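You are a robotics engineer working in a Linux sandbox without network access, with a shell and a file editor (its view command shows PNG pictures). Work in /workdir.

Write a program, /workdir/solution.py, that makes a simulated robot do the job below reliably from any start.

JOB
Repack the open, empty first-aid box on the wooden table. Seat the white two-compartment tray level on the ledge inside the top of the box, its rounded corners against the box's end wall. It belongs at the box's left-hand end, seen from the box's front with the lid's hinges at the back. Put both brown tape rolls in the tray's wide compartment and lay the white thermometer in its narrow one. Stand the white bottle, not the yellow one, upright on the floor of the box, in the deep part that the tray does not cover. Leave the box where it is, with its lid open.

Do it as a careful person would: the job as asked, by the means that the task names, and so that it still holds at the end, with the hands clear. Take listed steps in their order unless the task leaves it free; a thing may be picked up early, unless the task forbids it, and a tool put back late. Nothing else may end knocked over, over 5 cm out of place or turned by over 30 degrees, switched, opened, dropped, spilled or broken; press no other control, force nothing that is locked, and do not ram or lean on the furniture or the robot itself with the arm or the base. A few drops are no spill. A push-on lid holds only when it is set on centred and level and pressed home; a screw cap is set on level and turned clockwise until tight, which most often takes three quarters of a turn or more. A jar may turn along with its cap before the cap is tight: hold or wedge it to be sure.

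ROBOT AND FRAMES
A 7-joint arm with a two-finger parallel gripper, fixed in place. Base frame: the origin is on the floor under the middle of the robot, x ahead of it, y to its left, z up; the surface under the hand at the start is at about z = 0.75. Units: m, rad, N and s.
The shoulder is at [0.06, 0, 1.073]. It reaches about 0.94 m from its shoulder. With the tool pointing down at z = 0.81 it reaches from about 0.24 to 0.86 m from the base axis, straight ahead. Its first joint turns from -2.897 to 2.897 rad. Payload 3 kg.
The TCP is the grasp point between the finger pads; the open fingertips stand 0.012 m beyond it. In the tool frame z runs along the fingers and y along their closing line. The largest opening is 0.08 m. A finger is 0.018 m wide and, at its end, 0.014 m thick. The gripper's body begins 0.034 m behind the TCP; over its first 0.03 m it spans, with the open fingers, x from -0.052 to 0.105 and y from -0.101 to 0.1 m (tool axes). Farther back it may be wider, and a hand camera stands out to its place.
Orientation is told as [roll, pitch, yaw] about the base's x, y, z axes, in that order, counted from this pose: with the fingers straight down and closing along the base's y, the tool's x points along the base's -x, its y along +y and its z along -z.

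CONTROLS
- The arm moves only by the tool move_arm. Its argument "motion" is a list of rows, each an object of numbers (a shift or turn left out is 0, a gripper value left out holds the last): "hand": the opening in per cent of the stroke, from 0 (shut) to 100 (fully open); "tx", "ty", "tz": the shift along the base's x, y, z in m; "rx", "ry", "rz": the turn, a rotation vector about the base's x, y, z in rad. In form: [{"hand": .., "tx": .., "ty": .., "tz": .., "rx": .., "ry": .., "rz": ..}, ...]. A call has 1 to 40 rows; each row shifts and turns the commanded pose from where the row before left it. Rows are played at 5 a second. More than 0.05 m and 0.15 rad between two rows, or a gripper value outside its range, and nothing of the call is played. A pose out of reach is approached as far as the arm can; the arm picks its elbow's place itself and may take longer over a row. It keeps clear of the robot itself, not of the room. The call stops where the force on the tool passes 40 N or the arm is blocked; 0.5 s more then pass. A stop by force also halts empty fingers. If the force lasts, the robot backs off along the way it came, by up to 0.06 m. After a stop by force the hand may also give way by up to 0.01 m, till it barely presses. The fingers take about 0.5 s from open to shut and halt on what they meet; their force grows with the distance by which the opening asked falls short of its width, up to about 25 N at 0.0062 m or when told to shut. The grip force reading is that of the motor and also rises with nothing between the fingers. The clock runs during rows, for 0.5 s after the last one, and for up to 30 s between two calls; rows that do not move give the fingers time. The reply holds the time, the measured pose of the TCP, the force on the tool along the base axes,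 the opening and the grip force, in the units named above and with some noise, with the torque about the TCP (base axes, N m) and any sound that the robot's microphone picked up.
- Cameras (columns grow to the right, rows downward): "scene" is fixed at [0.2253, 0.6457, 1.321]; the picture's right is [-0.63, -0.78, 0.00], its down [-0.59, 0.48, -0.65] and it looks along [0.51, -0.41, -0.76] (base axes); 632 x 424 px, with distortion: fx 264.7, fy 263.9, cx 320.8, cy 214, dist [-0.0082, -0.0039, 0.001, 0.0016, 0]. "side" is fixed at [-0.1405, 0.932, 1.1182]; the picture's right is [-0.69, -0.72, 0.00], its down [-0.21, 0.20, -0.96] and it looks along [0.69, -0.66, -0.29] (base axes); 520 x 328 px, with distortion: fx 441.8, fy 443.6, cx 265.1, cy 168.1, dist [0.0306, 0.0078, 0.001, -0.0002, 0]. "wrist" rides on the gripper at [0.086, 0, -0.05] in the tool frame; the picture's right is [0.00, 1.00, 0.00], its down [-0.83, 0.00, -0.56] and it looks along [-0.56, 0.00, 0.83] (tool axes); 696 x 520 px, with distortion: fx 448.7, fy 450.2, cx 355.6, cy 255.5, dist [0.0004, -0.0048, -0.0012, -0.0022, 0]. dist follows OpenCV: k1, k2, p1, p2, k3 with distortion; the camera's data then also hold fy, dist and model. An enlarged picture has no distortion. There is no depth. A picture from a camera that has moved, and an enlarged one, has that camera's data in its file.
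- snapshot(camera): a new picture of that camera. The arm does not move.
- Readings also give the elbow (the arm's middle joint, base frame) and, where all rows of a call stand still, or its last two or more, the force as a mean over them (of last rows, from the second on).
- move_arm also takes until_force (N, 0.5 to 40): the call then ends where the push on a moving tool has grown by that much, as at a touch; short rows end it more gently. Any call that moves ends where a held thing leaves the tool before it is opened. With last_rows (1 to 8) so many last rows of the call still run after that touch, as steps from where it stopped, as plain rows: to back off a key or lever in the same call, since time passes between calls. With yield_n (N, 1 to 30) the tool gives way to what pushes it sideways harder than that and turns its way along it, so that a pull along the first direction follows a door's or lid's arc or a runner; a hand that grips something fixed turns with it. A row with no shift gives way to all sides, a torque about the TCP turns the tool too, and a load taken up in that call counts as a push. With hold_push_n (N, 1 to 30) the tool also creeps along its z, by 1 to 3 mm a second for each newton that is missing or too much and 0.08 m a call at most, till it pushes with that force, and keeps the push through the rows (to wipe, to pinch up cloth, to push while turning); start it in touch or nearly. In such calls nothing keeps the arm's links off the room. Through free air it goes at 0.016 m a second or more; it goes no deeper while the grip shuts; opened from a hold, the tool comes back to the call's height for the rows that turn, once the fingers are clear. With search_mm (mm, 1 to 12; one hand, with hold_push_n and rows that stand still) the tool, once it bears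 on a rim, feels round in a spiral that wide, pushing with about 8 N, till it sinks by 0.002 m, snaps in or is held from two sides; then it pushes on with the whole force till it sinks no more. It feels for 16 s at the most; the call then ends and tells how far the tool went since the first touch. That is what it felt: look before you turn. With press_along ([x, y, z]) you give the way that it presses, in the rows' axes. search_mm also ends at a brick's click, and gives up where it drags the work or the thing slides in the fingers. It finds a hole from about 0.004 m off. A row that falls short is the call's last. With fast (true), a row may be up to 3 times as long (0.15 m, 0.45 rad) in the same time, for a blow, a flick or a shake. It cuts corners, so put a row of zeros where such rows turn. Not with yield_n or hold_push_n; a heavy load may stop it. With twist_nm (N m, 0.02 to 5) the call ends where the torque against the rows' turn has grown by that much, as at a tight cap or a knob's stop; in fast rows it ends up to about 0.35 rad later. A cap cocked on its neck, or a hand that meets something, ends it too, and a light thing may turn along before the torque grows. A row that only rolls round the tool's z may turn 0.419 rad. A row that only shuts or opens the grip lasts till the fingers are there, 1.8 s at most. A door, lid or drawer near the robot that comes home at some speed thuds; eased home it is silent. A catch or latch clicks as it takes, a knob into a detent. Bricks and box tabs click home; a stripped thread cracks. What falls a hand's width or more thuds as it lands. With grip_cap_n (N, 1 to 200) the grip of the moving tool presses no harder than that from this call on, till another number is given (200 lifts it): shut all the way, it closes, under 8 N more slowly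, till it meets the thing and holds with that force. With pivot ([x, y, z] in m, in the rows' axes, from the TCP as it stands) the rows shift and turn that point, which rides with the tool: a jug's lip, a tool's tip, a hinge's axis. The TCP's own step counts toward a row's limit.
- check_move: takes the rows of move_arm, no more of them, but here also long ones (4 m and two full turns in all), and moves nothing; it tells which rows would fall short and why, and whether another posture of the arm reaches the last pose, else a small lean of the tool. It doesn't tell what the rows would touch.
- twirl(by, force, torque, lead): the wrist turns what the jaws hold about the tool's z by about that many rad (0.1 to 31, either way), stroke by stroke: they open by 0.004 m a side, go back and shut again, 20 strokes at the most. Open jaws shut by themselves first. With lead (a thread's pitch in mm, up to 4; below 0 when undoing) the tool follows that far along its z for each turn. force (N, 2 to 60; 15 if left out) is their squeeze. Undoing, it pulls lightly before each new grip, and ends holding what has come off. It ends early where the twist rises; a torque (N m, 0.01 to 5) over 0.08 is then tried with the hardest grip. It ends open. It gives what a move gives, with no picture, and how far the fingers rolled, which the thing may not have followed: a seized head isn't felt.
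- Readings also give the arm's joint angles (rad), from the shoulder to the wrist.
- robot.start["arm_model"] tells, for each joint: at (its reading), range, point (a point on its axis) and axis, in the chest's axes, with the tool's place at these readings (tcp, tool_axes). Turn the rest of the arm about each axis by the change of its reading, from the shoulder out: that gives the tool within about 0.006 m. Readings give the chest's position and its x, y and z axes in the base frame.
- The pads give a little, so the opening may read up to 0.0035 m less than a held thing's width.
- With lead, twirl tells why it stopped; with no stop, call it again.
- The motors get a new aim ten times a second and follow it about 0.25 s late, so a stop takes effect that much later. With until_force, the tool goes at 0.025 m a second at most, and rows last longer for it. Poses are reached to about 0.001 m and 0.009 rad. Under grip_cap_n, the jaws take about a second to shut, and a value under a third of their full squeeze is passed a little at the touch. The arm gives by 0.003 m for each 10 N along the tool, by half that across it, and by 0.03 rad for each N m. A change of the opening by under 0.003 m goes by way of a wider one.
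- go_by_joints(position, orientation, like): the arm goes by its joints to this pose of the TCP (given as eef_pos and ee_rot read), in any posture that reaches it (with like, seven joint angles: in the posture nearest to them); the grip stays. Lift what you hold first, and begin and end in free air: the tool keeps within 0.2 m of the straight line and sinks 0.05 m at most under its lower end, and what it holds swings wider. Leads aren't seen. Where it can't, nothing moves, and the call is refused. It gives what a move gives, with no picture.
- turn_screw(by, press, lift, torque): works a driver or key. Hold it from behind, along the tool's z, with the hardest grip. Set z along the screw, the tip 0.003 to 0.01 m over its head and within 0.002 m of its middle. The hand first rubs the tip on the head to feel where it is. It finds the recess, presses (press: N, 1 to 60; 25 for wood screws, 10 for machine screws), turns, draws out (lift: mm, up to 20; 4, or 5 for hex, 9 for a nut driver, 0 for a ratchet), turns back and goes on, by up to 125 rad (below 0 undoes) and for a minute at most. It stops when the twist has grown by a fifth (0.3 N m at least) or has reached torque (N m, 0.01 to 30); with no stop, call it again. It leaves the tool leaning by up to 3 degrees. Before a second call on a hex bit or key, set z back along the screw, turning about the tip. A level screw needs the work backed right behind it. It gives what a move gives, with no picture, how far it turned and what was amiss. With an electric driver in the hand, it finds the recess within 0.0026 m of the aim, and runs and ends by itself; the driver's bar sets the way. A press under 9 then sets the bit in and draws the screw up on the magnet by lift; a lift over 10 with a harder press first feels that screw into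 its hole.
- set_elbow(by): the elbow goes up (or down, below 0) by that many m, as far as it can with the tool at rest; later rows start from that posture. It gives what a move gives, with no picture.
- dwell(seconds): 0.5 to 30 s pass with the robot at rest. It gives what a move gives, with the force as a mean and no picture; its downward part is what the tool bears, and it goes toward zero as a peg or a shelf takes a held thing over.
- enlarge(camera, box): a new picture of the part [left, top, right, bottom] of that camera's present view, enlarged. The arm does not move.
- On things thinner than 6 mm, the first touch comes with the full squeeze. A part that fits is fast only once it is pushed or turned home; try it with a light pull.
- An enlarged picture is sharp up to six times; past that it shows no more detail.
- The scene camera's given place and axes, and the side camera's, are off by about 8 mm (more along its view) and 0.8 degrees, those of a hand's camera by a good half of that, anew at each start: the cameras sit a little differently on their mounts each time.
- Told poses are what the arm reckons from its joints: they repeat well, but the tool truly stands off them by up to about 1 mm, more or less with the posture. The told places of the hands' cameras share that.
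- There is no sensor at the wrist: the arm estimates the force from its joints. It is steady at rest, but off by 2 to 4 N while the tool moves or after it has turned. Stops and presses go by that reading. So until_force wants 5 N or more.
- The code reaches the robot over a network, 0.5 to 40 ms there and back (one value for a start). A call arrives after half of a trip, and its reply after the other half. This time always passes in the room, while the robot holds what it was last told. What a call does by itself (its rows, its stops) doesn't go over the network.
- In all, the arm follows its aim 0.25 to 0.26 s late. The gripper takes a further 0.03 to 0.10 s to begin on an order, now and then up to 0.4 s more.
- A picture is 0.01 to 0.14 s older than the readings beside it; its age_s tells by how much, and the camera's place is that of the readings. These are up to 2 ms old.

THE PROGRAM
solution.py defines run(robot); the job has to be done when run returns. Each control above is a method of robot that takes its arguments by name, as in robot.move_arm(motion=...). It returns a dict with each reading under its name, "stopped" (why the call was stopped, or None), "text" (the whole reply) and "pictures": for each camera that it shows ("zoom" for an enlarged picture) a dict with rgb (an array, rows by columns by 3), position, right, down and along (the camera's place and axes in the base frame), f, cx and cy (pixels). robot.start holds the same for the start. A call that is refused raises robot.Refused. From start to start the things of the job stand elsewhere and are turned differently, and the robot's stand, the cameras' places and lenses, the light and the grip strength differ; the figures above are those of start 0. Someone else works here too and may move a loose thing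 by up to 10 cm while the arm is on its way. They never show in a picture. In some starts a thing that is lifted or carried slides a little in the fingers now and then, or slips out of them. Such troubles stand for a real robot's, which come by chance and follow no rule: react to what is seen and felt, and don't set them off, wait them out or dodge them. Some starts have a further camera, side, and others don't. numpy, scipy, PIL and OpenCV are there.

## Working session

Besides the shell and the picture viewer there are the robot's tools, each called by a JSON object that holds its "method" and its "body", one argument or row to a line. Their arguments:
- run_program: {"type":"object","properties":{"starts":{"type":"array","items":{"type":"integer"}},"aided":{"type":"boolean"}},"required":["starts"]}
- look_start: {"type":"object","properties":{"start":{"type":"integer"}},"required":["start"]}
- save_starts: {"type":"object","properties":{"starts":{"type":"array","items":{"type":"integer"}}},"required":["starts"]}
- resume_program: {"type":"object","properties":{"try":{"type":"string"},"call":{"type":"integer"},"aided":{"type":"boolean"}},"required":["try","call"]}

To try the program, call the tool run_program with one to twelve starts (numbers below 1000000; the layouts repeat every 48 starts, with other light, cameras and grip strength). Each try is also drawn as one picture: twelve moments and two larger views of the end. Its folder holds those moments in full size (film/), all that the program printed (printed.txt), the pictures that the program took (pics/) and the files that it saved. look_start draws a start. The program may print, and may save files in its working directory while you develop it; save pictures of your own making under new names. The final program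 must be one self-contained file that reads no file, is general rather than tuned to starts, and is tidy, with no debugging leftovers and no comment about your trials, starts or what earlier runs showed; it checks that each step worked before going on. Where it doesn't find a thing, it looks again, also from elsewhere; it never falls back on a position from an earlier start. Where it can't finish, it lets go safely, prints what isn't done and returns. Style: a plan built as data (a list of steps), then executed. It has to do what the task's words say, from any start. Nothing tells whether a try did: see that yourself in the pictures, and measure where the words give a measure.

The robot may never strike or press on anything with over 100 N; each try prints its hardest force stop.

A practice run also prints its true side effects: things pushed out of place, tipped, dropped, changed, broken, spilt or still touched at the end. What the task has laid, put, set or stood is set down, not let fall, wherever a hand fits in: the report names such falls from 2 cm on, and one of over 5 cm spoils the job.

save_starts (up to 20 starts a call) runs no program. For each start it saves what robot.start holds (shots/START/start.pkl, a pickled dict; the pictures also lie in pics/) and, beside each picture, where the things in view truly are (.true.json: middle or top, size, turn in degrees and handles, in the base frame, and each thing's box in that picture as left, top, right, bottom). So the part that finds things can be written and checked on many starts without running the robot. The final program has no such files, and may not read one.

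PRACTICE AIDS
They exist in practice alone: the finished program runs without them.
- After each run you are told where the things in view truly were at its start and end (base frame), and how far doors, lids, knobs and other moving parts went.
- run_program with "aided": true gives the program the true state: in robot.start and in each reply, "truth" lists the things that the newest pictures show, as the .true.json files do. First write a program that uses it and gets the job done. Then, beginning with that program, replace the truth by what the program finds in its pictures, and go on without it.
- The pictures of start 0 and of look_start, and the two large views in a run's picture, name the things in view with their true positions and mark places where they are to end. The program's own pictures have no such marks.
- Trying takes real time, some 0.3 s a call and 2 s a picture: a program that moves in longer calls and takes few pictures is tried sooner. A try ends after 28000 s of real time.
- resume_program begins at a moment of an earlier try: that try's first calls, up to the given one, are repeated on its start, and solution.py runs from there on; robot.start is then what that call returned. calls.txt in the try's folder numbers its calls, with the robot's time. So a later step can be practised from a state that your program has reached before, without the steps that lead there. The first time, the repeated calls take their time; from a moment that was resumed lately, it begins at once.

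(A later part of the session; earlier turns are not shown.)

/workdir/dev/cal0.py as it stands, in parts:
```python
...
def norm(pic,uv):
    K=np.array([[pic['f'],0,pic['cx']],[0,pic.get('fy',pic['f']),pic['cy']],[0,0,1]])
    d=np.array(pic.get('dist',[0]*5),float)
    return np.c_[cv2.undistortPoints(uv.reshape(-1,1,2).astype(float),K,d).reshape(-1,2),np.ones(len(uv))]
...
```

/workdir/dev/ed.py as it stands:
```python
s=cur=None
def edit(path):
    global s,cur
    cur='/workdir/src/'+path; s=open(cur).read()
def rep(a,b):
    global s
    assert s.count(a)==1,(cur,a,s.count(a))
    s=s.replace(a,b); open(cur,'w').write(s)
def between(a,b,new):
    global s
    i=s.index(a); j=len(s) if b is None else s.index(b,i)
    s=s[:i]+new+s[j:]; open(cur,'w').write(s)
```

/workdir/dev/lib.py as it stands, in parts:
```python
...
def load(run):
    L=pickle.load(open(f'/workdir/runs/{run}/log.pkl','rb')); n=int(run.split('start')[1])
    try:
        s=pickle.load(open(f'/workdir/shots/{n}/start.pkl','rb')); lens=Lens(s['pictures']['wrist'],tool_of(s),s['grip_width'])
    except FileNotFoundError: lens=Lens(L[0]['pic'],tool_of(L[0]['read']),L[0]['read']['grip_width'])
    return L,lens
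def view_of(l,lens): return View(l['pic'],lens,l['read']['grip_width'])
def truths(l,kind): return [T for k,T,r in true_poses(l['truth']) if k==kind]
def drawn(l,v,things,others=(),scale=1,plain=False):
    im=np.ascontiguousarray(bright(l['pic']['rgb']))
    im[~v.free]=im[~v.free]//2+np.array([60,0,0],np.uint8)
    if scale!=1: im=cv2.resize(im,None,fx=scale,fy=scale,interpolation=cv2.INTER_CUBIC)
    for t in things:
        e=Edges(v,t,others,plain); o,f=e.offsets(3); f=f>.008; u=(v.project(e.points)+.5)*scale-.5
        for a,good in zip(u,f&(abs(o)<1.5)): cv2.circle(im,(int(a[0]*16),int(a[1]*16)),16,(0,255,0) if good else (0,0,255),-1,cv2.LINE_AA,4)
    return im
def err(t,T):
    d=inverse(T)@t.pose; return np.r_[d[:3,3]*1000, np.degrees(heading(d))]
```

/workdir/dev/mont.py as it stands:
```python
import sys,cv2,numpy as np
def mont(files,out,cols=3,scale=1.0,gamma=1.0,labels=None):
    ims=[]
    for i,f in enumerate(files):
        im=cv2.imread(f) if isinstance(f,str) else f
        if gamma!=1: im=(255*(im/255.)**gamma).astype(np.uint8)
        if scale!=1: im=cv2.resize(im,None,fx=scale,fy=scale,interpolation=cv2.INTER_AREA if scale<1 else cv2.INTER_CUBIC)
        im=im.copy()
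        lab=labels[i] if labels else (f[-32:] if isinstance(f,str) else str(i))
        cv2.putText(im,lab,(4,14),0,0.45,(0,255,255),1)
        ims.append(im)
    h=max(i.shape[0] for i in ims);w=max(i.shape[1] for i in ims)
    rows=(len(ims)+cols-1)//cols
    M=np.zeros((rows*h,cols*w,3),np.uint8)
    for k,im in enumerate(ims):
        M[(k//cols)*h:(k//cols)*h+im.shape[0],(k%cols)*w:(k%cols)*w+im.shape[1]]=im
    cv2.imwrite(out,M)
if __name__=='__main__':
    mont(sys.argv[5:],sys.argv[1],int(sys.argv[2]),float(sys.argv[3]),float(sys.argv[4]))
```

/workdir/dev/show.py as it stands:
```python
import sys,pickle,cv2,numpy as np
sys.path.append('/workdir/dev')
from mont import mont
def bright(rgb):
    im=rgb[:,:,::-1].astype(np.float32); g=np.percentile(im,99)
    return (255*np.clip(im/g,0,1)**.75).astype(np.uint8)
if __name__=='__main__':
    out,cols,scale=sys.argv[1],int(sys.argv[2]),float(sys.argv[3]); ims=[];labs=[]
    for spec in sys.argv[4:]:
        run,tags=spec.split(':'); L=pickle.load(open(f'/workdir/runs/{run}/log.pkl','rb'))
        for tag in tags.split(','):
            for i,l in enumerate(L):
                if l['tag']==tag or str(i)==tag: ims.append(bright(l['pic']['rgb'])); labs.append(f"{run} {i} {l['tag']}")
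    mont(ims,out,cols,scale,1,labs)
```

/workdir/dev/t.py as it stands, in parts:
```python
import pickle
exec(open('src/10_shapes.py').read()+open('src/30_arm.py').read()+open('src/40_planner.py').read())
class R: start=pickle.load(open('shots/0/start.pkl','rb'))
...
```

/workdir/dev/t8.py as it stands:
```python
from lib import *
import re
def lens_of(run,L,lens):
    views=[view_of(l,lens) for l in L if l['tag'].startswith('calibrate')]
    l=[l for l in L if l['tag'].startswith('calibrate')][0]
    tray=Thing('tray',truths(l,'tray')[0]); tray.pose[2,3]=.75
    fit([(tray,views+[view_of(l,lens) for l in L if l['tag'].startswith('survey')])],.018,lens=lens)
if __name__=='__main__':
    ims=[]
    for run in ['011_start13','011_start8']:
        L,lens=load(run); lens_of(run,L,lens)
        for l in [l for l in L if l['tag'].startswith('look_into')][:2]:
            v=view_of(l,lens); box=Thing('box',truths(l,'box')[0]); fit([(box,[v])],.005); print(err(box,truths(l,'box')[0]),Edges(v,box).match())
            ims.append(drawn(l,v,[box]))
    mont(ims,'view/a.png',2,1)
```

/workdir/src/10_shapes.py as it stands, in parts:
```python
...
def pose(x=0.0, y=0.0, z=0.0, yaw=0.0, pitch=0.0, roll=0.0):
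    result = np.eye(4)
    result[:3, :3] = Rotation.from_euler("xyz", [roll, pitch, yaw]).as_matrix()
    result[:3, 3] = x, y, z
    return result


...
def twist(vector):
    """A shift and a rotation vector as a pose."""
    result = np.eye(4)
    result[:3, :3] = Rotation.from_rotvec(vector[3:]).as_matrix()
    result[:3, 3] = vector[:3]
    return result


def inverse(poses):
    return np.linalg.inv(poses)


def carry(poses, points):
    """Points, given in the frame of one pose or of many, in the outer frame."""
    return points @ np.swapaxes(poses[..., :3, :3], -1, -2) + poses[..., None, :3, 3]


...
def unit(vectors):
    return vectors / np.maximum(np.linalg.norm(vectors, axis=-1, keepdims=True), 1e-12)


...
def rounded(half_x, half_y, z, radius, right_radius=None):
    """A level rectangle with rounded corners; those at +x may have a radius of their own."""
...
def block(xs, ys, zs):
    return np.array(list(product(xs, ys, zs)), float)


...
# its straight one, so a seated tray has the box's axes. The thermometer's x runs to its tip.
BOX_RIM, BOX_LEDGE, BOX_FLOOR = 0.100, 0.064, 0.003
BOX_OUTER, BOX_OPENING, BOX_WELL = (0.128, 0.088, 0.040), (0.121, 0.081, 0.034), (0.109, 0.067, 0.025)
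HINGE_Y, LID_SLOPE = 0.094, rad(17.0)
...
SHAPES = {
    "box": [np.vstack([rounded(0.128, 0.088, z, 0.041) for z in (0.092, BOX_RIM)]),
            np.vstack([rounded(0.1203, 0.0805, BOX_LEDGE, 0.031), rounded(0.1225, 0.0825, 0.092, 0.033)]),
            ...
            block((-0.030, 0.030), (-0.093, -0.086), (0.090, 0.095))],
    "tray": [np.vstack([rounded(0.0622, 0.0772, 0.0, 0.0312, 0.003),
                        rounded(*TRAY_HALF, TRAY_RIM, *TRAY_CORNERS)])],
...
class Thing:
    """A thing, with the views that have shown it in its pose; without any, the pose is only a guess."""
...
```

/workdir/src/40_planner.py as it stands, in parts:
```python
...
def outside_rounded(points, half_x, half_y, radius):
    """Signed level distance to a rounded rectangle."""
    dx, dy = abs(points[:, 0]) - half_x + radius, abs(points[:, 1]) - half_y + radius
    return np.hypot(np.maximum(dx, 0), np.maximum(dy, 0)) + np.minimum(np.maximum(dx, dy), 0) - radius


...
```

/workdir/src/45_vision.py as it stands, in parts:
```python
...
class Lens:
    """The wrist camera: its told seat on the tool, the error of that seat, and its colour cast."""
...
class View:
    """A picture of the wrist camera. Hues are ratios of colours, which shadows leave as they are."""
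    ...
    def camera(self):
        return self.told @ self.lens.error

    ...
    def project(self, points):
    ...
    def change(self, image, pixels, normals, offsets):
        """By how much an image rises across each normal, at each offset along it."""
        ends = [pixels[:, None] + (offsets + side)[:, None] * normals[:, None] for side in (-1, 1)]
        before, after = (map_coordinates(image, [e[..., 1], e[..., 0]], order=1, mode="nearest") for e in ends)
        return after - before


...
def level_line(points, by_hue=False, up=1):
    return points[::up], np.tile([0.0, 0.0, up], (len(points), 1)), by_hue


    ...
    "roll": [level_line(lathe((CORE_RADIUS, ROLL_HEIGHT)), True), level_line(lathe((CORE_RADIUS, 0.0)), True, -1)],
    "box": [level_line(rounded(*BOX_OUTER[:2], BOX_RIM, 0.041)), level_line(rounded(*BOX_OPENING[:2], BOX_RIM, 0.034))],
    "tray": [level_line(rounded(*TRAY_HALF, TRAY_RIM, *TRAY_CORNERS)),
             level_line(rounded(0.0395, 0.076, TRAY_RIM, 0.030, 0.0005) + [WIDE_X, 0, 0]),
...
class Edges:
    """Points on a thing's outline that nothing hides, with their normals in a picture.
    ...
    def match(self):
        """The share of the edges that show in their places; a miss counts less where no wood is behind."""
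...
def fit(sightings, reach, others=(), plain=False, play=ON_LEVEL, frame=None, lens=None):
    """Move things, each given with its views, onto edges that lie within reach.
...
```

{"method": "resume_program", "body": {
  "try": "012_start3",
  "call": 52
}}

```text
start 3: the program ran to its end; ended at 90 s after 3 calls; force stops 0; side effects: aid tray is still touched; picture: runs/015_start3/film.png
truly, at the start (base frame, m): lift-out tray middle [0.569, 0.208, 0.766], turned 81.0 degrees; first-aid box ledge top [0.777, 0.244, 0.814], turned -89.0 degrees; plaster tape roll middle [0.607, 0.485, 0.762], turned -46.0 degrees; wide tray well top [0.566, 0.188, 0.753], turned 81.0 degrees; plaster tape roll middle [0.326, 0.406, 0.762], turned 68.0 degrees; digital thermometer middle [0.341, 0.505, 0.755], turned -176.0 degrees; narrow tray well top [0.575, 0.247, 0.753], turned 81.0 degrees; alcohol bottle middle [0.415, 0.431, 0.806], turned -28.0 degrees; first-aid box well top [0.779, 0.133, 0.753], turned -89.0 degrees; bottle cap middle [0.415, 0.431, 0.857], turned -28.0 degrees; thermometer button middle [0.394, 0.508, 0.762], slid to -0.0 (shut 0.0, open 0.001)
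truly, at the end (base frame, m): lift-out tray middle [0.589, 0.206, 0.854], turned 84.0 degrees; first-aid box ledge top [0.777, 0.244, 0.814], turned -89.0 degrees; plaster tape roll middle [0.607, 0.485, 0.762], turned -46.0 degrees; wide tray well top [0.598, 0.185, 0.846], turned 84.0 degrees; plaster tape roll middle [0.326, 0.406, 0.762], turned 68.0 degrees; digital thermometer middle [0.341, 0.505, 0.755], turned -176.0 degrees; narrow tray well top [0.604, 0.244, 0.848], turned 84.0 degrees; alcohol bottle middle [0.415, 0.431, 0.806], turned -28.0 degrees; first-aid box well top [0.779, 0.133, 0.753], turned -89.0 degrees; short gauze roll middle [0.702, 0.342, 0.764]; first-aid box middle [0.78, 0.189, 0.802], turned -89.0 degrees; long gauze roll middle [0.669, 0.39, 0.763]; long wrapped bandage middle [0.517, 0.034, 0.762]; torn paper sleeve middle [0.641, 0.014, 0.754], its own corners [[0.612, 0.038, 0.754], [0.63, -0.018, 0.759], [0.674, -0.008, 0.765], [0.654, 0.048, 0.76]], 100% lying open; bottle cap middle [0.415, 0.431, 0.857], turned -28.0 degrees; torn foil wrapper middle [0.612, -0.019, 0.753], its own corners [[0.592, 0.051, 0.75], [0.531, -0.009, 0.762], [0.636, -0.099, 0.77], [0.684, -0.028, 0.759]], 100% lying open
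truly, parts that move: thermometer button slides from 0 (shut) to 1 (open) mm: -0 at the start, -0 to -0 on the way, -0 at the end; clear case lid turns from 0 (shut) to 95 (open) degrees: -0 at the start, -0 to -0 on the way, -0 at the end; red latch turns from 0 (shut) to 70 (open) degrees: 70.7 at the start, 70.7 to 70.7 on the way, 70.7 at the end; first-aid box lid turns from 0 (shut) to 90 (open) degrees: 107.7 at the start, 107.7 to 107.7 on the way, 107.7 at the end; red carry handle turns from 0 (shut) to 90 (open) degrees: 0.3 at the start, 0.3 to 0.3 on the way, 0.3 at the end
t: 89.7
eef_pos: [0.5902, 0.2247, 0.9035]
ee_rot: [0.002, 0.002, -0.143]
contact_force: [-1.0, -1.0, -0.9]
wrist_torque: [0.07, -0.17, -0.02]
grip_width: 0.0018
gripper_force: 28.0
joint angles: [0.368, 0.311, 0.031, 2.124, -0.012, 0.707, 0.552]
elbow: [0.223, 0.066, 1.349]
joints allow a turn about the tool's z of: [1.571, -4.887]
chest position: [0.0003, 0.0001, 1.0729]
chest axes: [[1.0, 0.0, -0.0001], [0.0, 1.0, 0.0], [0.0001, 0.0, 1.0]]
```

```bash
cd /workdir && python3 - <<'PYEOF'
import json,glob,pickle
seen=set()
for f in sorted(glob.glob('/workdir/shots/*/pics/*.true.json')):
    for t in json.load(open(f))['things']:
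        if 'first-aid' in t['name'] and t['name'] not in seen: seen.add(t['name']); print(t)
import numpy as np
for r in ['011_start13','013_start3','011_start19']:
    M=pickle.load(open(f'runs/{r}/moves.pkl','rb'))
    print(r,[ (m['tag'][:4],round(m['read']['grip_width']*1000,1)) for m in M if m['read']['grip_width']<.005])
PYEOF
cat dev/shape.py | head -60
```

```text
{'name': 'first-aid box ledge', 'top': [0.777, 0.294, 0.814], 'size': [0.13, 0.16], 'yaw': -89.0}
{'name': 'first-aid box well', 'top': [0.779, 0.183, 0.753], 'size': [0.1, 0.132], 'yaw': -89.0}
{'name': 'first-aid box', 'centre': [0.34, 0.736, 0.802], 'size': [0.256, 0.19, 0.105], 'yaw': 46.0, 'tilt': 0, 'foot_top_z': [0.75, 0.855], 'box': [400, 155, 464, 194]}
{'name': 'first-aid box lid', 'centre': [0.163, 0.91, 0.932], 'handles': [[0.206, 0.966, 1.019]], 'moves': 'turns', 'axis': [-0.7, -0.72, 0.0], 'pivot': [0.204, 0.871, 0.851], 'now': 107.7, 'shut_open': [0.0, 90.0], 'box': [390, 110, 443, 158]}
011_start13 [('take', 2.4), ('take', 3.2), ('set_', 0.0), ('take', 2.4), ('take', 2.4), ('set_', 2.4), ('set_', 2.4), ('set_', 2.4), ('set_', 2.4), ('set_', 2.4), ('set_', 2.4)]
013_start3 [('take', 2.7), ('take', 0.0), ('take', 2.7), ('take', 2.7), ('set_', 2.7), ('set_', 2.7), ('set_', 2.7), ('set_', 2.7), ('set_', 2.7), ('set_', 2.7)]
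011_start19 [('take', 2.8), ('take', 2.8), ('set_', 2.8), ('set_', 2.8), ('set_', 2.8), ('set_', 2.8), ('set_', 2.8), ('set_', 2.8)]
import pickle,sys,cv2,numpy as np,time
sys.path.insert(0,'/workdir/dev')
from mont import mont
from scipy.spatial.transform import Rotation as Rot
from scipy.optimize import least_squares
from scipy.ndimage import map_coordinates
class V:
    def __init__(s,pic):
        s.pic=pic; s.rgb=pic['rgb']; l=np.log(cv2.GaussianBlur(s.rgb.astype(np.float32),(0,0),0.8)+4)
        s.y=(l[...,0]+l[...,1])/2-l[...,2]; s.r=l[...,0]-l[...,1]; s.l=l.mean(2)
        s.A=np.c_[pic['right'],pic['down'],pic['along']]; s.P=pic['position']
        s.f=np.array([pic['f'],pic.get('fy',pic['f'])]); s.c=np.array([pic['cx'],pic['cy']]); s.d=pic.get('dist',np.zeros(5))
    def cam(s,he): return s.A@Rot.from_rotvec(he[3:]).as_matrix(), s.P+s.A@he[:3]
    def proj(s,X,he):
        A,P=s.cam(he); q=(X-P)@A; x,y=q[:,0]/q[:,2],q[:,1]/q[:,2]; r=x*x+y*y; k1,k2,p1,p2,k3=s.d
        k=1+k1*r+k2*r*r
        return np.c_[x*k+2*p1*x*y+p2*(r+2*x*x),y*k+p1*(r+2*y*y)+2*p2*x*y]*s.f+s.c
def rrect(x0,x1,y,r0,r1,z,n=8):
    P=[]
    for cx,cy,r,a in ((x1-r1,y-r1,r1,0),(x0+r0,y-r0,r0,90),(x0+r0,-y+r0,r0,180),(x1-r1,-y+r1,r1,270)):
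        t=np.radians(a+np.linspace(0,90,n)); P.append(np.c_[cx+r*np.cos(t),cy+r*np.sin(t),np.full(n,z)])
    return np.vstack(P)
def place(X,p): 
    c,s=np.cos(p[2]),np.sin(p[2]); return X@np.array([[c,s,0],[-s,c,0],[0,0,1]])+[p[0],p[1],p[3]]
def outline(v,parts,he,step=5):
    out=[];U=[v.proj(P,he).astype(np.float32) for P in parts]
    H=[cv2.convexHull(u,returnPoints=False,clockwise=False)[:,0] for u in U]
    o=0
    for k,(u,h) in enumerate(zip(U,H)):
        c=u.mean(0)
        for a,b in zip(h,np.roll(h,-1)):
            e=u[b]-u[a];l=np.linalg.norm(e)
            if l<.5: continue
            n=np.array([e[1],-e[0]])/l
            if n@(u[a]-c)<0:n=-n
            m=max(1,int(l/step))
            for t in (np.arange(m)+.5)/m:
                p=u[a]+t*e
                if not(8<p[0]<v.y.shape[1]-8 and 8<p[1]<v.y.shape[0]-8): continue
                if any(cv2.pointPolygonTest(U[j][H[j]],(float(p[0]),float(p[1])),True)>-2 for j in range(len(U)) if j!=k): continue
                out.append((o+a,o+b,t,*p,*n))
        o+=len(u)
    return np.array(out).reshape(-1,7)
def search(v,O,w,ch=None,th=.07):
    s=np.arange(-w-2,w+2.1,.5); p=O[:,None,3:5]+s[None,:,None]*O[:,None,5:7]
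    pr=map_coordinates(v.y if ch is None else ch,[p[...,1],p[...,0]],order=1,mode='nearest')
    g=(pr[:,4:]-pr[:,:-4])/2; ss=s[2:-2]
    i=np.clip(g.argmax(1),1,g.shape[1]-2); k=np.arange(len(g))
    a,b,c=g[k,i-1],g[k,i],g[k,i+1]
    off=ss[i]+.5*np.clip((a-c)/(2*(a-2*b+c)-1e-9),-1,1)
    return O[:,3:5]+off[:,None]*O[:,5:7], b>th
def draw(v,curves,he,gamma=.6,scale=1,closed=True):
    im=np.ascontiguousarray((255*(v.rgb[:,:,::-1]/255.)**gamma).astype(np.uint8))
    if scale!=1: im=cv2.resize(im,None,fx=scale,fy=scale,interpolation=cv2.INTER_CUBIC)
    for k,C in enumerate(curves):
        u=(v.proj(C,he)+.5)*scale-.5
        cv2.polylines(im,[(u*16).round().astype(np.int32)],closed,[(0,0,255),(0,255,0),(255,0,0),(255,0,255),(0,200,255)][k%5],1,cv2.LINE_AA,4)
    return im
def tray(s):
    hx,hy,r0,r1,h,t=s
```

```bash
cd /workdir && cat > dev/t9.py <<'PYEOF'
from lib import *
from t8 import lens_of
runs=['010_start0','011_start1','011_start2','011_start8','011_start13','011_start15','011_start19','011_start23','011_start30','013_start3']
data=[]
for run in runs:
    L,lens=load(run); lens_of(run,L,lens)
    T=[truths(l,'box')[0] for l in L if truths(l,'box')][0]
    views=[]
    for l in L:
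        if l['tag'].startswith('set_down') or l['tag'].startswith('take'): break
        v=view_of(l,lens)
        if len(Edges(v,Thing('box',T)).points)>60: views.append((l['tag'],l['pic'],l['read']['grip_width']))
    print(run,[t[:6] for t,_,_ in views],lens.error[:3,3]*1000)
    data.append((run,T,lens.seat,lens.error,lens.cast,views))
pickle.dump(data,open('/workdir/dev/boxviews.pkl','wb'))
PYEOF
cd dev && python3 t9.py && python3 - <<'PYEOF'
import pickle,cv2,numpy as np
from show import bright
from mont import mont
D=pickle.load(open('boxviews.pkl','rb'))
p=[v for v in D[-1][5] if v[0].startswith('look')][0][1]
im=bright(p['rgb'])
a=cv2.resize(im[40:220,100:330],None,fx=3,fy=3,interpolation=cv2.INTER_CUBIC)
b=cv2.resize(im[210:390,380:610],None,fx=3,fy=3,interpolation=cv2.INTER_CUBIC)
mont([a,b],'../view/a.png',2,1)
PYEOF
```

```text
010_start0 ['survey', 'survey', 'calibr', 'search'] [-0.86  0.65 -8.29]
011_start1 ['survey', 'calibr', 'search', 'calibr', 'look_i', 'approa'] [-0.09  0.63  4.14]
011_start2 ['calibr', 'calibr', 'search', 'calibr', 'calibr', 'search', 'look_i', 'approa'] [-2.57  1.78 -9.42]
011_start8 ['survey', 'calibr', 'calibr', 'search', 'calibr', 'calibr'] [-1.2  -0.2  -0.61]
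011_start13 ['calibr', 'calibr', 'search', 'calibr', 'look_i'] [-1.48 -1.57 -2.36]
011_start15 ['survey', 'calibr', 'search', 'look_i'] [ 1.06 -1.89  7.94]
011_start19 ['calibr', 'calibr', 'search', 'calibr', 'calibr', 'look_i', 'approa'] [-0.27  4.57  6.98]
011_start23 ['survey', 'calibr', 'search', 'calibr', 'look_i'] [ 0.07  3.08 -2.69]
011_start30 ['survey', 'calibr', 'calibr', 'search', 'calibr', 'calibr', 'calibr', 'look_i'] [-1.06 -1.69 10.3 ]
013_start3 ['survey', 'calibr', 'calibr', 'search', 'calibr', 'calibr', 'look_i', 'approa'] [ 1.41  1.22 -4.97]
```

View /workdir/view/a.png

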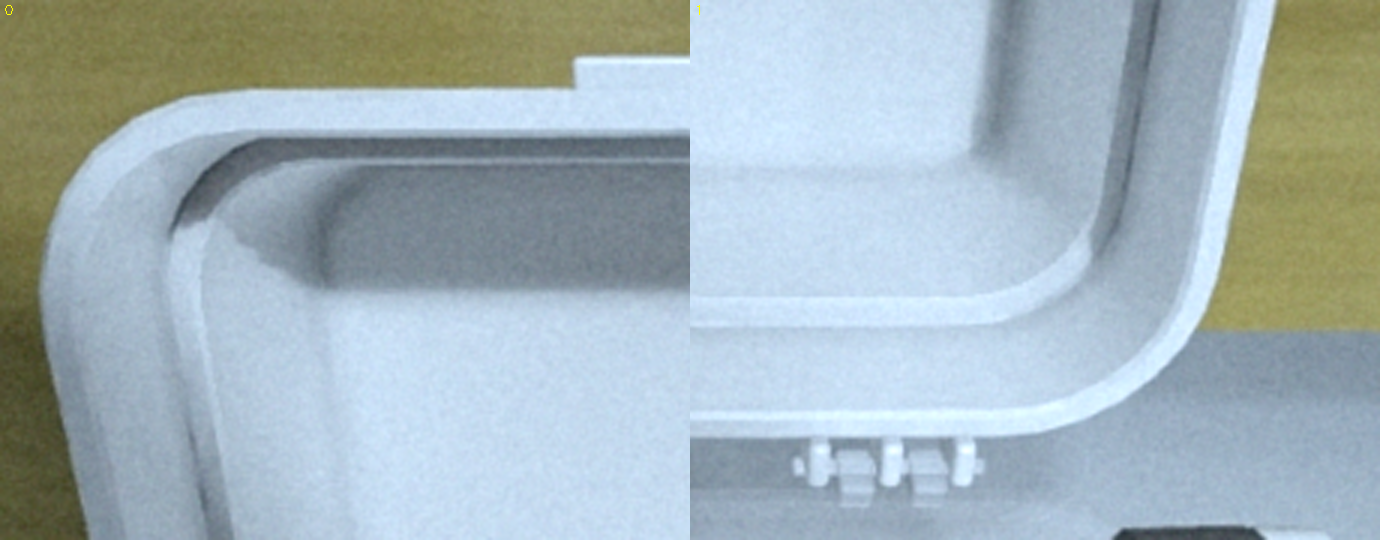

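```bash
cd /workdir/dev && cat > t10.py <<'PYEOF'
from lib import *
import copy
D=pickle.load(open('boxviews.pkl','rb'))
P0=dict(tx=.126,ty=.086,tr=.039,tz=.100, fx=.128,fy=.088,fr=.041,fz1=.096,fz0=.092, ox=.121,oy=.081,orr=.034,
 ux0=.1203,uy0=.0805,ur0=.031,uz0=.064,ux1=.1225,uy1=.0825,ur1=.033, lx0=.1135,ly0=.0675,lr0=.029,lx1=.1145,ly1=.0765,lr1=.025,
 gx=.030,gy=.093,gz0=.090,gz1=.095, wx=.113,wy=.073,wr=.026, cx=.119,cy=.079,cr=.032)
keys=list(P0)
def model(p):
    p=type('P',(),dict(zip(keys,p)))
    parts=[np.vstack([rounded(p.tx,p.ty,p.tz,p.tr),rounded(p.tx,p.ty,p.fz0,p.tr)]),
      np.vstack([rounded(p.fx,p.fy,z,p.fr) for z in (p.fz0,p.fz1)]),
      np.vstack([rounded(p.ux0,p.uy0,p.uz0,p.ur0),rounded(p.ux1,p.uy1,.092,p.ur1)]),
      np.vstack([rounded(p.lx0,p.ly0,0,p.lr0),rounded(p.lx1,p.ly1,.064,p.lr1)]),
      block((-p.gx,p.gx),(-p.gy,-.08),(p.gz0,p.gz1))]
    lines=[rounded(p.ox,p.oy,p.tz,p.orr),rounded(p.wx,p.wy,.064,p.wr),rounded(p.cx,p.cy,.064,p.cr)]
    return parts,lines
sets=[]
for run,T,seat,error,cast,views in D:
    lens=Lens.__new__(Lens); lens.seat,lens.error,lens.cast=seat,error,cast
    T=T.copy(); T[2,3]=.75
    sets.append((T,[View(pic,lens,w) for _,pic,w in views],lens,error.copy()))
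n=len(keys); x0=np.r_[list(P0.values()),np.zeros(6*len(sets))]
sig=np.r_[np.full(n,.003),np.tile([.001,.001,.01,.0005,.0005,.0007],len(sets))]; sig[keys.index('fx')]=1e-4
def place(x,k): 
    q=x[n+6*k:n+6*k+6]; sets[k][2].error=sets[k][3]@twist(np.r_[q[3:],0,0,0]); return sets[k][0]@pose(q[0],q[1],0,q[2])
def sample(v,X,idx):
    out=[]
    for a,b in zip(idx,np.roll(idx,-1)):
        ua,ub=v.project(X[[a,b]]); l=np.linalg.norm(ub-ua); m=int(l/6+.5)
        for t in (np.arange(m)+.5)/max(m,1): 
            d=(ub-ua)/l; out.append((a,b,t,d[1],-d[0]))
    return np.array(out).reshape(-1,5)
def pts(X,O): return X[O[:,0].astype(int)]*(1-O[:,2:3])+X[O[:,1].astype(int)]*O[:,2:3]
x=x0.copy()
for w in (5,4,3,2,2):
    parts,lines=model(x[:n]); starts=np.cumsum([0]+[len(p) for p in parts+lines]); obs=[]
    for k,(T,views,_,_) in enumerate(sets):
        T=place(x,k); X=carry(T,np.vstack(parts+lines)); box=Thing('box',T)
        for v in views:
            U=v.project(X).astype(np.float32); H=[starts[j]+cv2.convexHull(U[starts[j]:starts[j+1]],returnPoints=False)[:,0] for j in range(len(parts))]
            for j in range(len(parts)+len(lines)):
                O=sample(v,X,H[j] if j<len(parts) else np.arange(starts[j],starts[j+1]))
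                if not len(O): continue
                u=v.project(pts(X,O)); ok=v.at(v.free,u)
                if j<len(parts): ok&=np.array([all(cv2.pointPolygonTest(U[H[i]],tuple(q),True)<-.5 for i in range(len(parts)) if i!=j) for q in u])
                else:
                    Pp=pts(X,O); to=unit(v.camera[:3,3]-Pp); loc=carry(inverse(T),Pp+to*((.85-Pp[:,2:])/to[:,2:]))
                    ok&=(outside_rounded(loc,.121,.081,.034)<-.003)|(j==len(parts))
                O,u=O[ok],u[ok]
                if not len(O): continue
                off=np.arange(-w-1,w+1.1,.5)
                if j<len(parts): c=.9*v.change(v.yellow,u,O[:,3:],off+.5)+.45*v.change(v.red,u,O[:,3:],off+.5); th=.15
                else: c=abs(v.change(v.light,u,O[:,3:],off)); th=.04
                b=1+np.argmax(c[:,1:-1],1); r=np.arange(len(b)); A,B,C=c[r,b-1],c[r,b],c[r,b+1]
                o=off[b]+.5*np.clip((A-C)/np.minimum(2*(A+C-2*B),-1e-9),-1,1); ok=(B>th)&(B>=A)&(B>=C)
                obs.append((k,v,j,O[ok],(u+o[:,None]*O[:,3:])[ok]))
    def res(z):
        x=x0+z*sig; parts,lines=model(x[:n]); M=np.vstack(parts+lines); X=[carry(place(x,k),M) for k in range(len(sets))]
        return np.r_[np.concatenate([((v.project(pts(X[k],O))-q)*O[:,3:]).sum(1) for k,v,j,O,q in obs]),3*z]
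    r=least_squares(res,(x-x0)/sig,loss='cauchy',f_scale=max(.7,w/4),max_nfev=8); x=x0+r.x*sig
    js=np.concatenate([np.full(len(O),j) for k,v,j,O,q in obs])
    print(w,[(int((js==j).sum()),round(float(np.median(abs(r.fun[:len(js)][js==j]))),2)) for j in range(8)])
print({k:round(float(a)*1000,1) for k,a in zip(keys,x)}); print(x[n:].reshape(-1,6)*1000)
PYEOF
time python3 t10.py
```

```text
5 [(486, 0.27), (1107, 0.26), (212, 0.36), (2343, 0.47), (311, 0.28), (4733, 0.82), (2885, 0.47), (2637, 0.64)]
4 [(15, 0.22), (1581, 0.24), (259, 0.3), (2439, 0.4), (301, 0.24), (4585, 0.59), (2868, 0.44), (2580, 0.35)]
3 [(52, 0.23), (1301, 0.24), (261, 0.32), (2443, 0.37), (302, 0.23), (4948, 0.45), (2886, 0.4), (2690, 0.37)]
2 [(512, 0.22), (436, 0.29), (253, 0.33), (2445, 0.36), (294, 0.24), (4893, 0.4), (2610, 0.32), (2708, 0.36)]
2 [(421, 0.16), (5, 0.16), (262, 0.3), (2447, 0.35), (298, 0.25), (4884, 0.39), (2601, 0.33), (2706, 0.36)]
{'tx': 127.8, 'ty': 87.7, 'tr': 41.8, 'tz': 97.4, 'fx': 128.0, 'fy': 85.6, 'fr': 38.9, 'fz1': 61.3, 'fz0': 90.2, 'ox': 122.0, 'oy': 80.3, 'orr': 34.4, 'ux0': 122.5, 'uy0': 81.3, 'ur0': 36.6, 'uz0': 61.2, 'ux1': 121.0, 'uy1': 82.2, 'ur1': 33.2, 'lx0': 111.1, 'ly0': 69.6, 'lr0': 25.0, 'lx1': 117.0, 'ly1': 79.0, 'lr1': 34.8, 'gx': 30.0, 'gy': 92.7, 'gz0': 88.8, 'gz1': 96.2, 'wx': 114.0, 'wy': 74.2, 'wr': 28.5, 'cx': 119.8, 'cy': 79.9, 'cr': 34.6}
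[[ 0.81 -0.04 -2.54 -0.68 -1.51  1.8 ]
 [ 0.21 -1.32 -1.6   0.11 -1.14  1.19]
 [ 0.54 -0.67 -1.38 -0.02 -1.21  0.95]
 [ 0.7  -2.12  0.04 -0.09 -1.31  0.34]
 [-0.16 -0.36 -0.96 -0.02 -1.51  1.28]
 [ 0.76 -0.78 -3.03  0.13 -0.66  1.5 ]
 [ 1.56 -0.85 -1.51 -0.27 -1.21  1.53]
 [-0.19 -1.08 -2.71  0.21 -1.52  1.08]
 [ 0.75 -0.42 -1.87 -0.21 -1.33  1.68]
 [-1.53 -1.6   0.66 -0.14 -1.6   1.14]]
real	1m0.951s
user	1m6.564s
sys	0m0.964s
```

```bash
cd /workdir/dev && python3 - <<'PYEOF'
s=open('t10.py').read()
i=s.index('P0=dict'); j=s.index('sets=[]')
s=s[:i]+'''P0=dict(tx=.128,ty=.088,tr=.041,tz=.099, fz0=.091, ox=.122,oy=.0805,orr=.034,
 ux0=.122,uy0=.0815,ur0=.036,uz0=.062, lx0=.111,ly0=.0696,lr0=.025,lx1=.117,ly1=.079,lr1=.034,
 gx=.030,gy=.093,gz0=.090,gz1=.097, wx=.114,wy=.074,wr=.028, cx=.120,cy=.080,cr=.034,lz=.065,bz=0.)
keys=list(P0)
def model(p):
    p=type('P',(),dict(zip(keys,p)))
    parts=[np.vstack([rounded(p.tx,p.ty,p.tz,p.tr),rounded(p.tx,p.ty,p.fz0,p.tr)]),
      np.vstack([rounded(p.ux0,p.uy0,p.uz0,p.ur0),rounded(p.ux0+.0015,p.uy0+.0015,.092,p.ur0+.0015)]),
      np.vstack([rounded(p.lx0,p.ly0,p.bz,p.lr0),rounded(p.lx1,p.ly1,.064,p.lr1)]),
      block((-p.gx,p.gx),(-p.gy,-.08),(p.gz0,p.gz1))]
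    lines=[rounded(p.ox,p.oy,p.tz,p.orr),rounded(p.wx,p.wy,p.lz,p.wr),rounded(p.cx,p.cy,p.lz,p.cr)]
    return parts,lines
'''+s[j:]
s=s.replace(".0005,.0005,.0007]",".0001,.0001,.0001]").replace("; sig[keys.index('fx')]=1e-4","").replace('range(8)','range(7)').replace('(5,4,3,2,2)','(4,3,2,2)')
open('t10.py','w').write(s)
PYEOF
python3 t10.py
```

```text
4 [(2111, 0.25), (264, 0.34), (2421, 0.34), (298, 0.29), (4586, 0.56), (2907, 0.37), (2650, 0.42)]
3 [(2094, 0.25), (262, 0.33), (2465, 0.31), (289, 0.24), (4943, 0.48), (2911, 0.35), (2695, 0.4)]
2 [(2099, 0.25), (261, 0.31), (2464, 0.31), (300, 0.22), (4935, 0.42), (2648, 0.3), (2706, 0.39)]
2 [(2101, 0.25), (266, 0.32), (2466, 0.31), (302, 0.24), (4888, 0.42), (2663, 0.3), (2700, 0.39)]
{'tx': 128.0, 'ty': 87.8, 'tr': 41.8, 'tz': 98.4, 'fz0': 90.4, 'ox': 122.1, 'oy': 80.5, 'orr': 34.4, 'ux0': 122.3, 'uy0': 81.5, 'ur0': 36.5, 'uz0': 62.1, 'lx0': 111.2, 'ly0': 70.3, 'lr0': 25.1, 'lx1': 116.8, 'ly1': 78.5, 'lr1': 34.2, 'gx': 30.0, 'gy': 92.9, 'gz0': 89.6, 'gz1': 97.2, 'wx': 114.3, 'wy': 74.4, 'wr': 28.6, 'cx': 120.2, 'cy': 80.2, 'cr': 34.8, 'lz': 64.5, 'bz': 1.8}
[[ 0.82  0.23 -2.43 -0.75 -0.81  0.63]
 [ 0.3  -0.94 -1.46 -0.01 -0.35  0.01]
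 [ 0.5  -0.36 -0.9   0.01 -0.55 -0.01]
 [ 0.62 -1.94  0.42 -0.03 -0.64 -0.56]
 [-0.12 -0.14 -0.88 -0.   -0.76  0.39]
 [ 0.86 -0.48 -2.83  0.   -0.01  0.39]
 [ 1.52 -0.71 -1.13 -0.21 -0.61  0.44]
 [-0.04 -0.76 -2.27  0.01 -0.74  0.  ]
 [ 0.63 -0.18 -1.89 -0.15 -0.72  0.49]
 [-1.6  -1.32  0.82 -0.08 -0.97  0.01]]
```

```bash
cd /workdir/dev && python3 - <<'PYEOF'
from ed import *
edit('10_shapes.py')
rep("BOX_RIM, BOX_LEDGE, BOX_FLOOR = 0.100, 0.064, 0.003","BOX_RIM, BOX_LEDGE, BOX_FLOOR = 0.0985, 0.064, 0.003")
rep("(0.128, 0.088, 0.040), (0.121, 0.081, 0.034), (0.109, 0.067, 0.025)","(0.128, 0.088, 0.042), (0.121, 0.0805, 0.034), (0.109, 0.067, 0.025)")
between('    "box": [np.vstack','    "tray": [np','''    "box": [np.vstack([rounded(*BOX_OUTER[:2], z, BOX_OUTER[2]) for z in (0.0905, BOX_RIM)]),
            np.vstack([rounded(0.1223, 0.0815, 0.062, 0.0365), rounded(0.1238, 0.083, 0.092, 0.038)]),
            np.vstack([rounded(0.1112, 0.0703, 0.0015, 0.025), rounded(0.1168, 0.0785, BOX_LEDGE, 0.034)]),
            block((-0.030, 0.030), (-0.093, -0.086), (0.0895, 0.097))],
''')
edit('45_vision.py')
rep('''    "box": [level_line(rounded(*BOX_OUTER[:2], BOX_RIM, 0.041)), level_line(rounded(*BOX_OPENING[:2], BOX_RIM, 0.034))],
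''','')
PYEOF
cat > t11.py <<'PYEOF'
from lib import *
from t8 import lens_of
ims=[]
for run in ['010_start0','011_start1','011_start2','011_start8','011_start13','011_start15','011_start19','011_start23','011_start30','013_start3']:
    L,lens=load(run); lens_of(run,L,lens); out=[]
    for l in [l for l in L if l['tag'].startswith('look_into')]:
        v=view_of(l,lens); box=Thing('box',truths(l,'box')[0]@pose(.002,-.002,0,.01)); fit([(box,[v])],.006); out.append(np.r_[err(box,truths(l,'box')[0])[[0,1,3]],Edges(v,box).match()])
    out=np.array(out); print(run,out[0],out.mean(0),out[:,3].min().round(2))
    ims.append(drawn(l,v,[box]))
mont(ims[2:6],'../view/a.png',2,1)
PYEOF
python3 t11.py
```

```text
010_start0 [ 0.47  0.55 -0.27  0.82] [ 0.35  0.5  -0.29  0.82] 0.82
011_start1 [ 0.27 -0.44 -0.12  0.82] [ 0.74 -0.68 -0.25  0.81] 0.81
011_start2 [ 0.56  0.23 -0.08  0.81] [0.78 0.22 0.   0.82] 0.81
011_start8 [ 0.3  -1.08 -0.07  0.79] [-0.03 -0.53  0.22  0.79] 0.77
011_start13 [-0.04  0.86 -0.02  0.77] [0.24 0.66 0.02 0.77] 0.76
011_start15 [ 0.77 -0.44 -0.22  0.82] [ 1.15 -0.42 -0.43  0.82] 0.81
011_start19 [ 1.2  -0.18 -0.13  0.8 ] [ 2.06 -0.26 -0.31  0.8 ] 0.8
011_start23 [-0.12  0.05 -0.18  0.77] [-0.22  0.62  0.12  0.78] 0.77
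011_start30 [ 0.52  0.38 -0.15  0.82] [ 0.7   0.43 -0.39  0.81] 0.81
013_start3 [-1.6  -0.22  0.03  0.82] [-1.2  -0.24  0.26  0.82] 0.82
```

View /workdir/view/a.png

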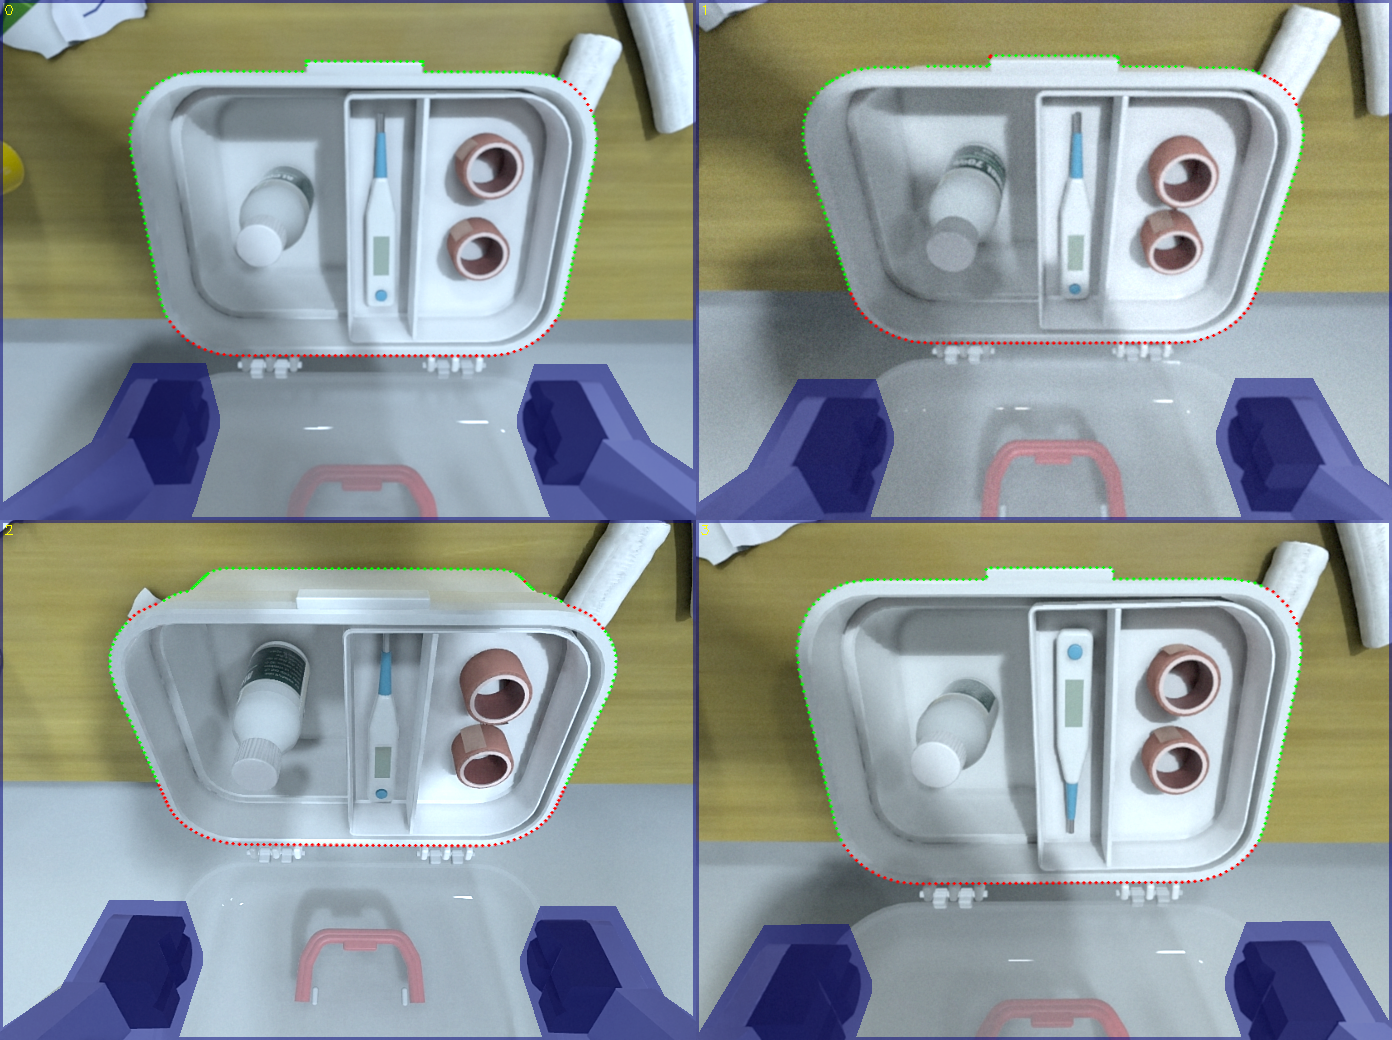

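```bash
cd /workdir && grep -h -A3 "take thermometer" -B1 runs/01[013]*/notes.txt | grep best_move | cut -c1-140; grep -n "thermometer" runs/013_start3/notes.txt | cut -c1-170
```

```text
 115   205s p25  best_move thermometer: grip [-52.    0.   15.6] z [ 0.1  0.  -1. ] goal [77.7 25.3 83.5]
 137   236s p29  best_move thermometer: grip [-52.    0.   14.5] z [ 0.  0. -1.] goal [77.7 25.3 83.5]
 155   262s p33  best_move thermometer: grip [-52.    0.   15.6] z [ 0.1  0.  -1. ] goal [77.7 25.3 83.5]
 180   291s p37  best_move thermometer: grip [-52.    0.   16.4] z [ 0.3  0.  -1. ] goal [77.8 25.3 83.5]
 113   186s p25  best_move thermometer: grip [-52.    0.   14.3] z [ 0.1 -0.  -1. ] goal [77.7 25.3 83.6]
 134   208s p29  best_move thermometer: grip [-52.    0.   14.3] z [ 0.1 -0.  -1. ] goal [77.7 25.3 83.6]
 140   242s p30  best_move thermometer: grip [-52.    0.   14.3] z [-0.1  0.  -1. ] goal [72.2 51.7 83.6]
 122   200s p27  best_move thermometer: grip [-52.    0.   14.3] z [ 0.1 -0.  -1. ] goal [77.8 20.2 83.6]
 141   227s p31  best_move thermometer: grip [-52.    0.   14.3] z [ 0.1 -0.  -1. ] goal [77.8 20.2 83.6]
 112   204s p24  best_move thermometer: grip [-10.    0.   13.2] z [ 0.  0. -1.] goal [82.8 30.  84.8]
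 152   258s p30  best_move thermometer: grip [-52.    0.   14.3] z [-0.1  0.  -1. ] goal [77.9 25.3 83.6]
 120   217s p26  best_move thermometer: grip [-52.    0.   13.2] z [ 0.  0. -1.] goal [ 25.3 -77.8  83.6]
 115   206s p25  best_move thermometer: grip [-52.    0.   14.3] z [-0.1  0.  -1. ] goal [77.9 25.1 83.6]
 133   219s p30  best_move thermometer: grip [-52.    0.   13.2] z [ 0.  0. -1.] goal [77.6 30.4 83.6]
 136   212s p29  best_move thermometer: grip [-10.    0.   13.2] z [ 0.  0. -1.] goal [77.7 20.6 85.3]
18:  34    56s p10 search thermometer
19:  34    56s p10  candidates thermometer: [(0.95, [34, 51]), (0.35, [65, -29]), (0.33, [67, -25])]
93: 133   205s p28 best_move thermometer: grip [-10.    0.   13.2] z [ 0.  0. -1.] goal [77.7 20.6 85.3]
94: 133   205s p28 approach thermometer
95: 133   205s p28  best_move thermometer: grip [-10.    0.   13.2] z [ 0.  0. -1.] goal [77.7 20.6 85.3]
96: 136   212s p29  sight thermometer thermometer: True match 0.93 n 2 err [ 0.9 -0.4  0.5] yaw 0.2 tilt 0/0
97: 136   212s p29  best_move thermometer: grip [-10.    0.   13.2] z [ 0.  0. -1.] goal [77.7 20.6 85.3]
98: 136   212s p29 take thermometer
102: 148   223s p31 set_down thermometer
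104: 154   234s p31 let_go thermometer
110: 159   239s p32  sight thermometer thermometer: True match 0.89 n 1 err [ 2.2 -1.7 -0.5] yaw -0.2 tilt 0/0
129: 181   274s p36  sight thermometer thermometer: True match 0.87 n 2 err [ 2.4 -1.8 -0.5] yaw -0.2 tilt 0/0
```

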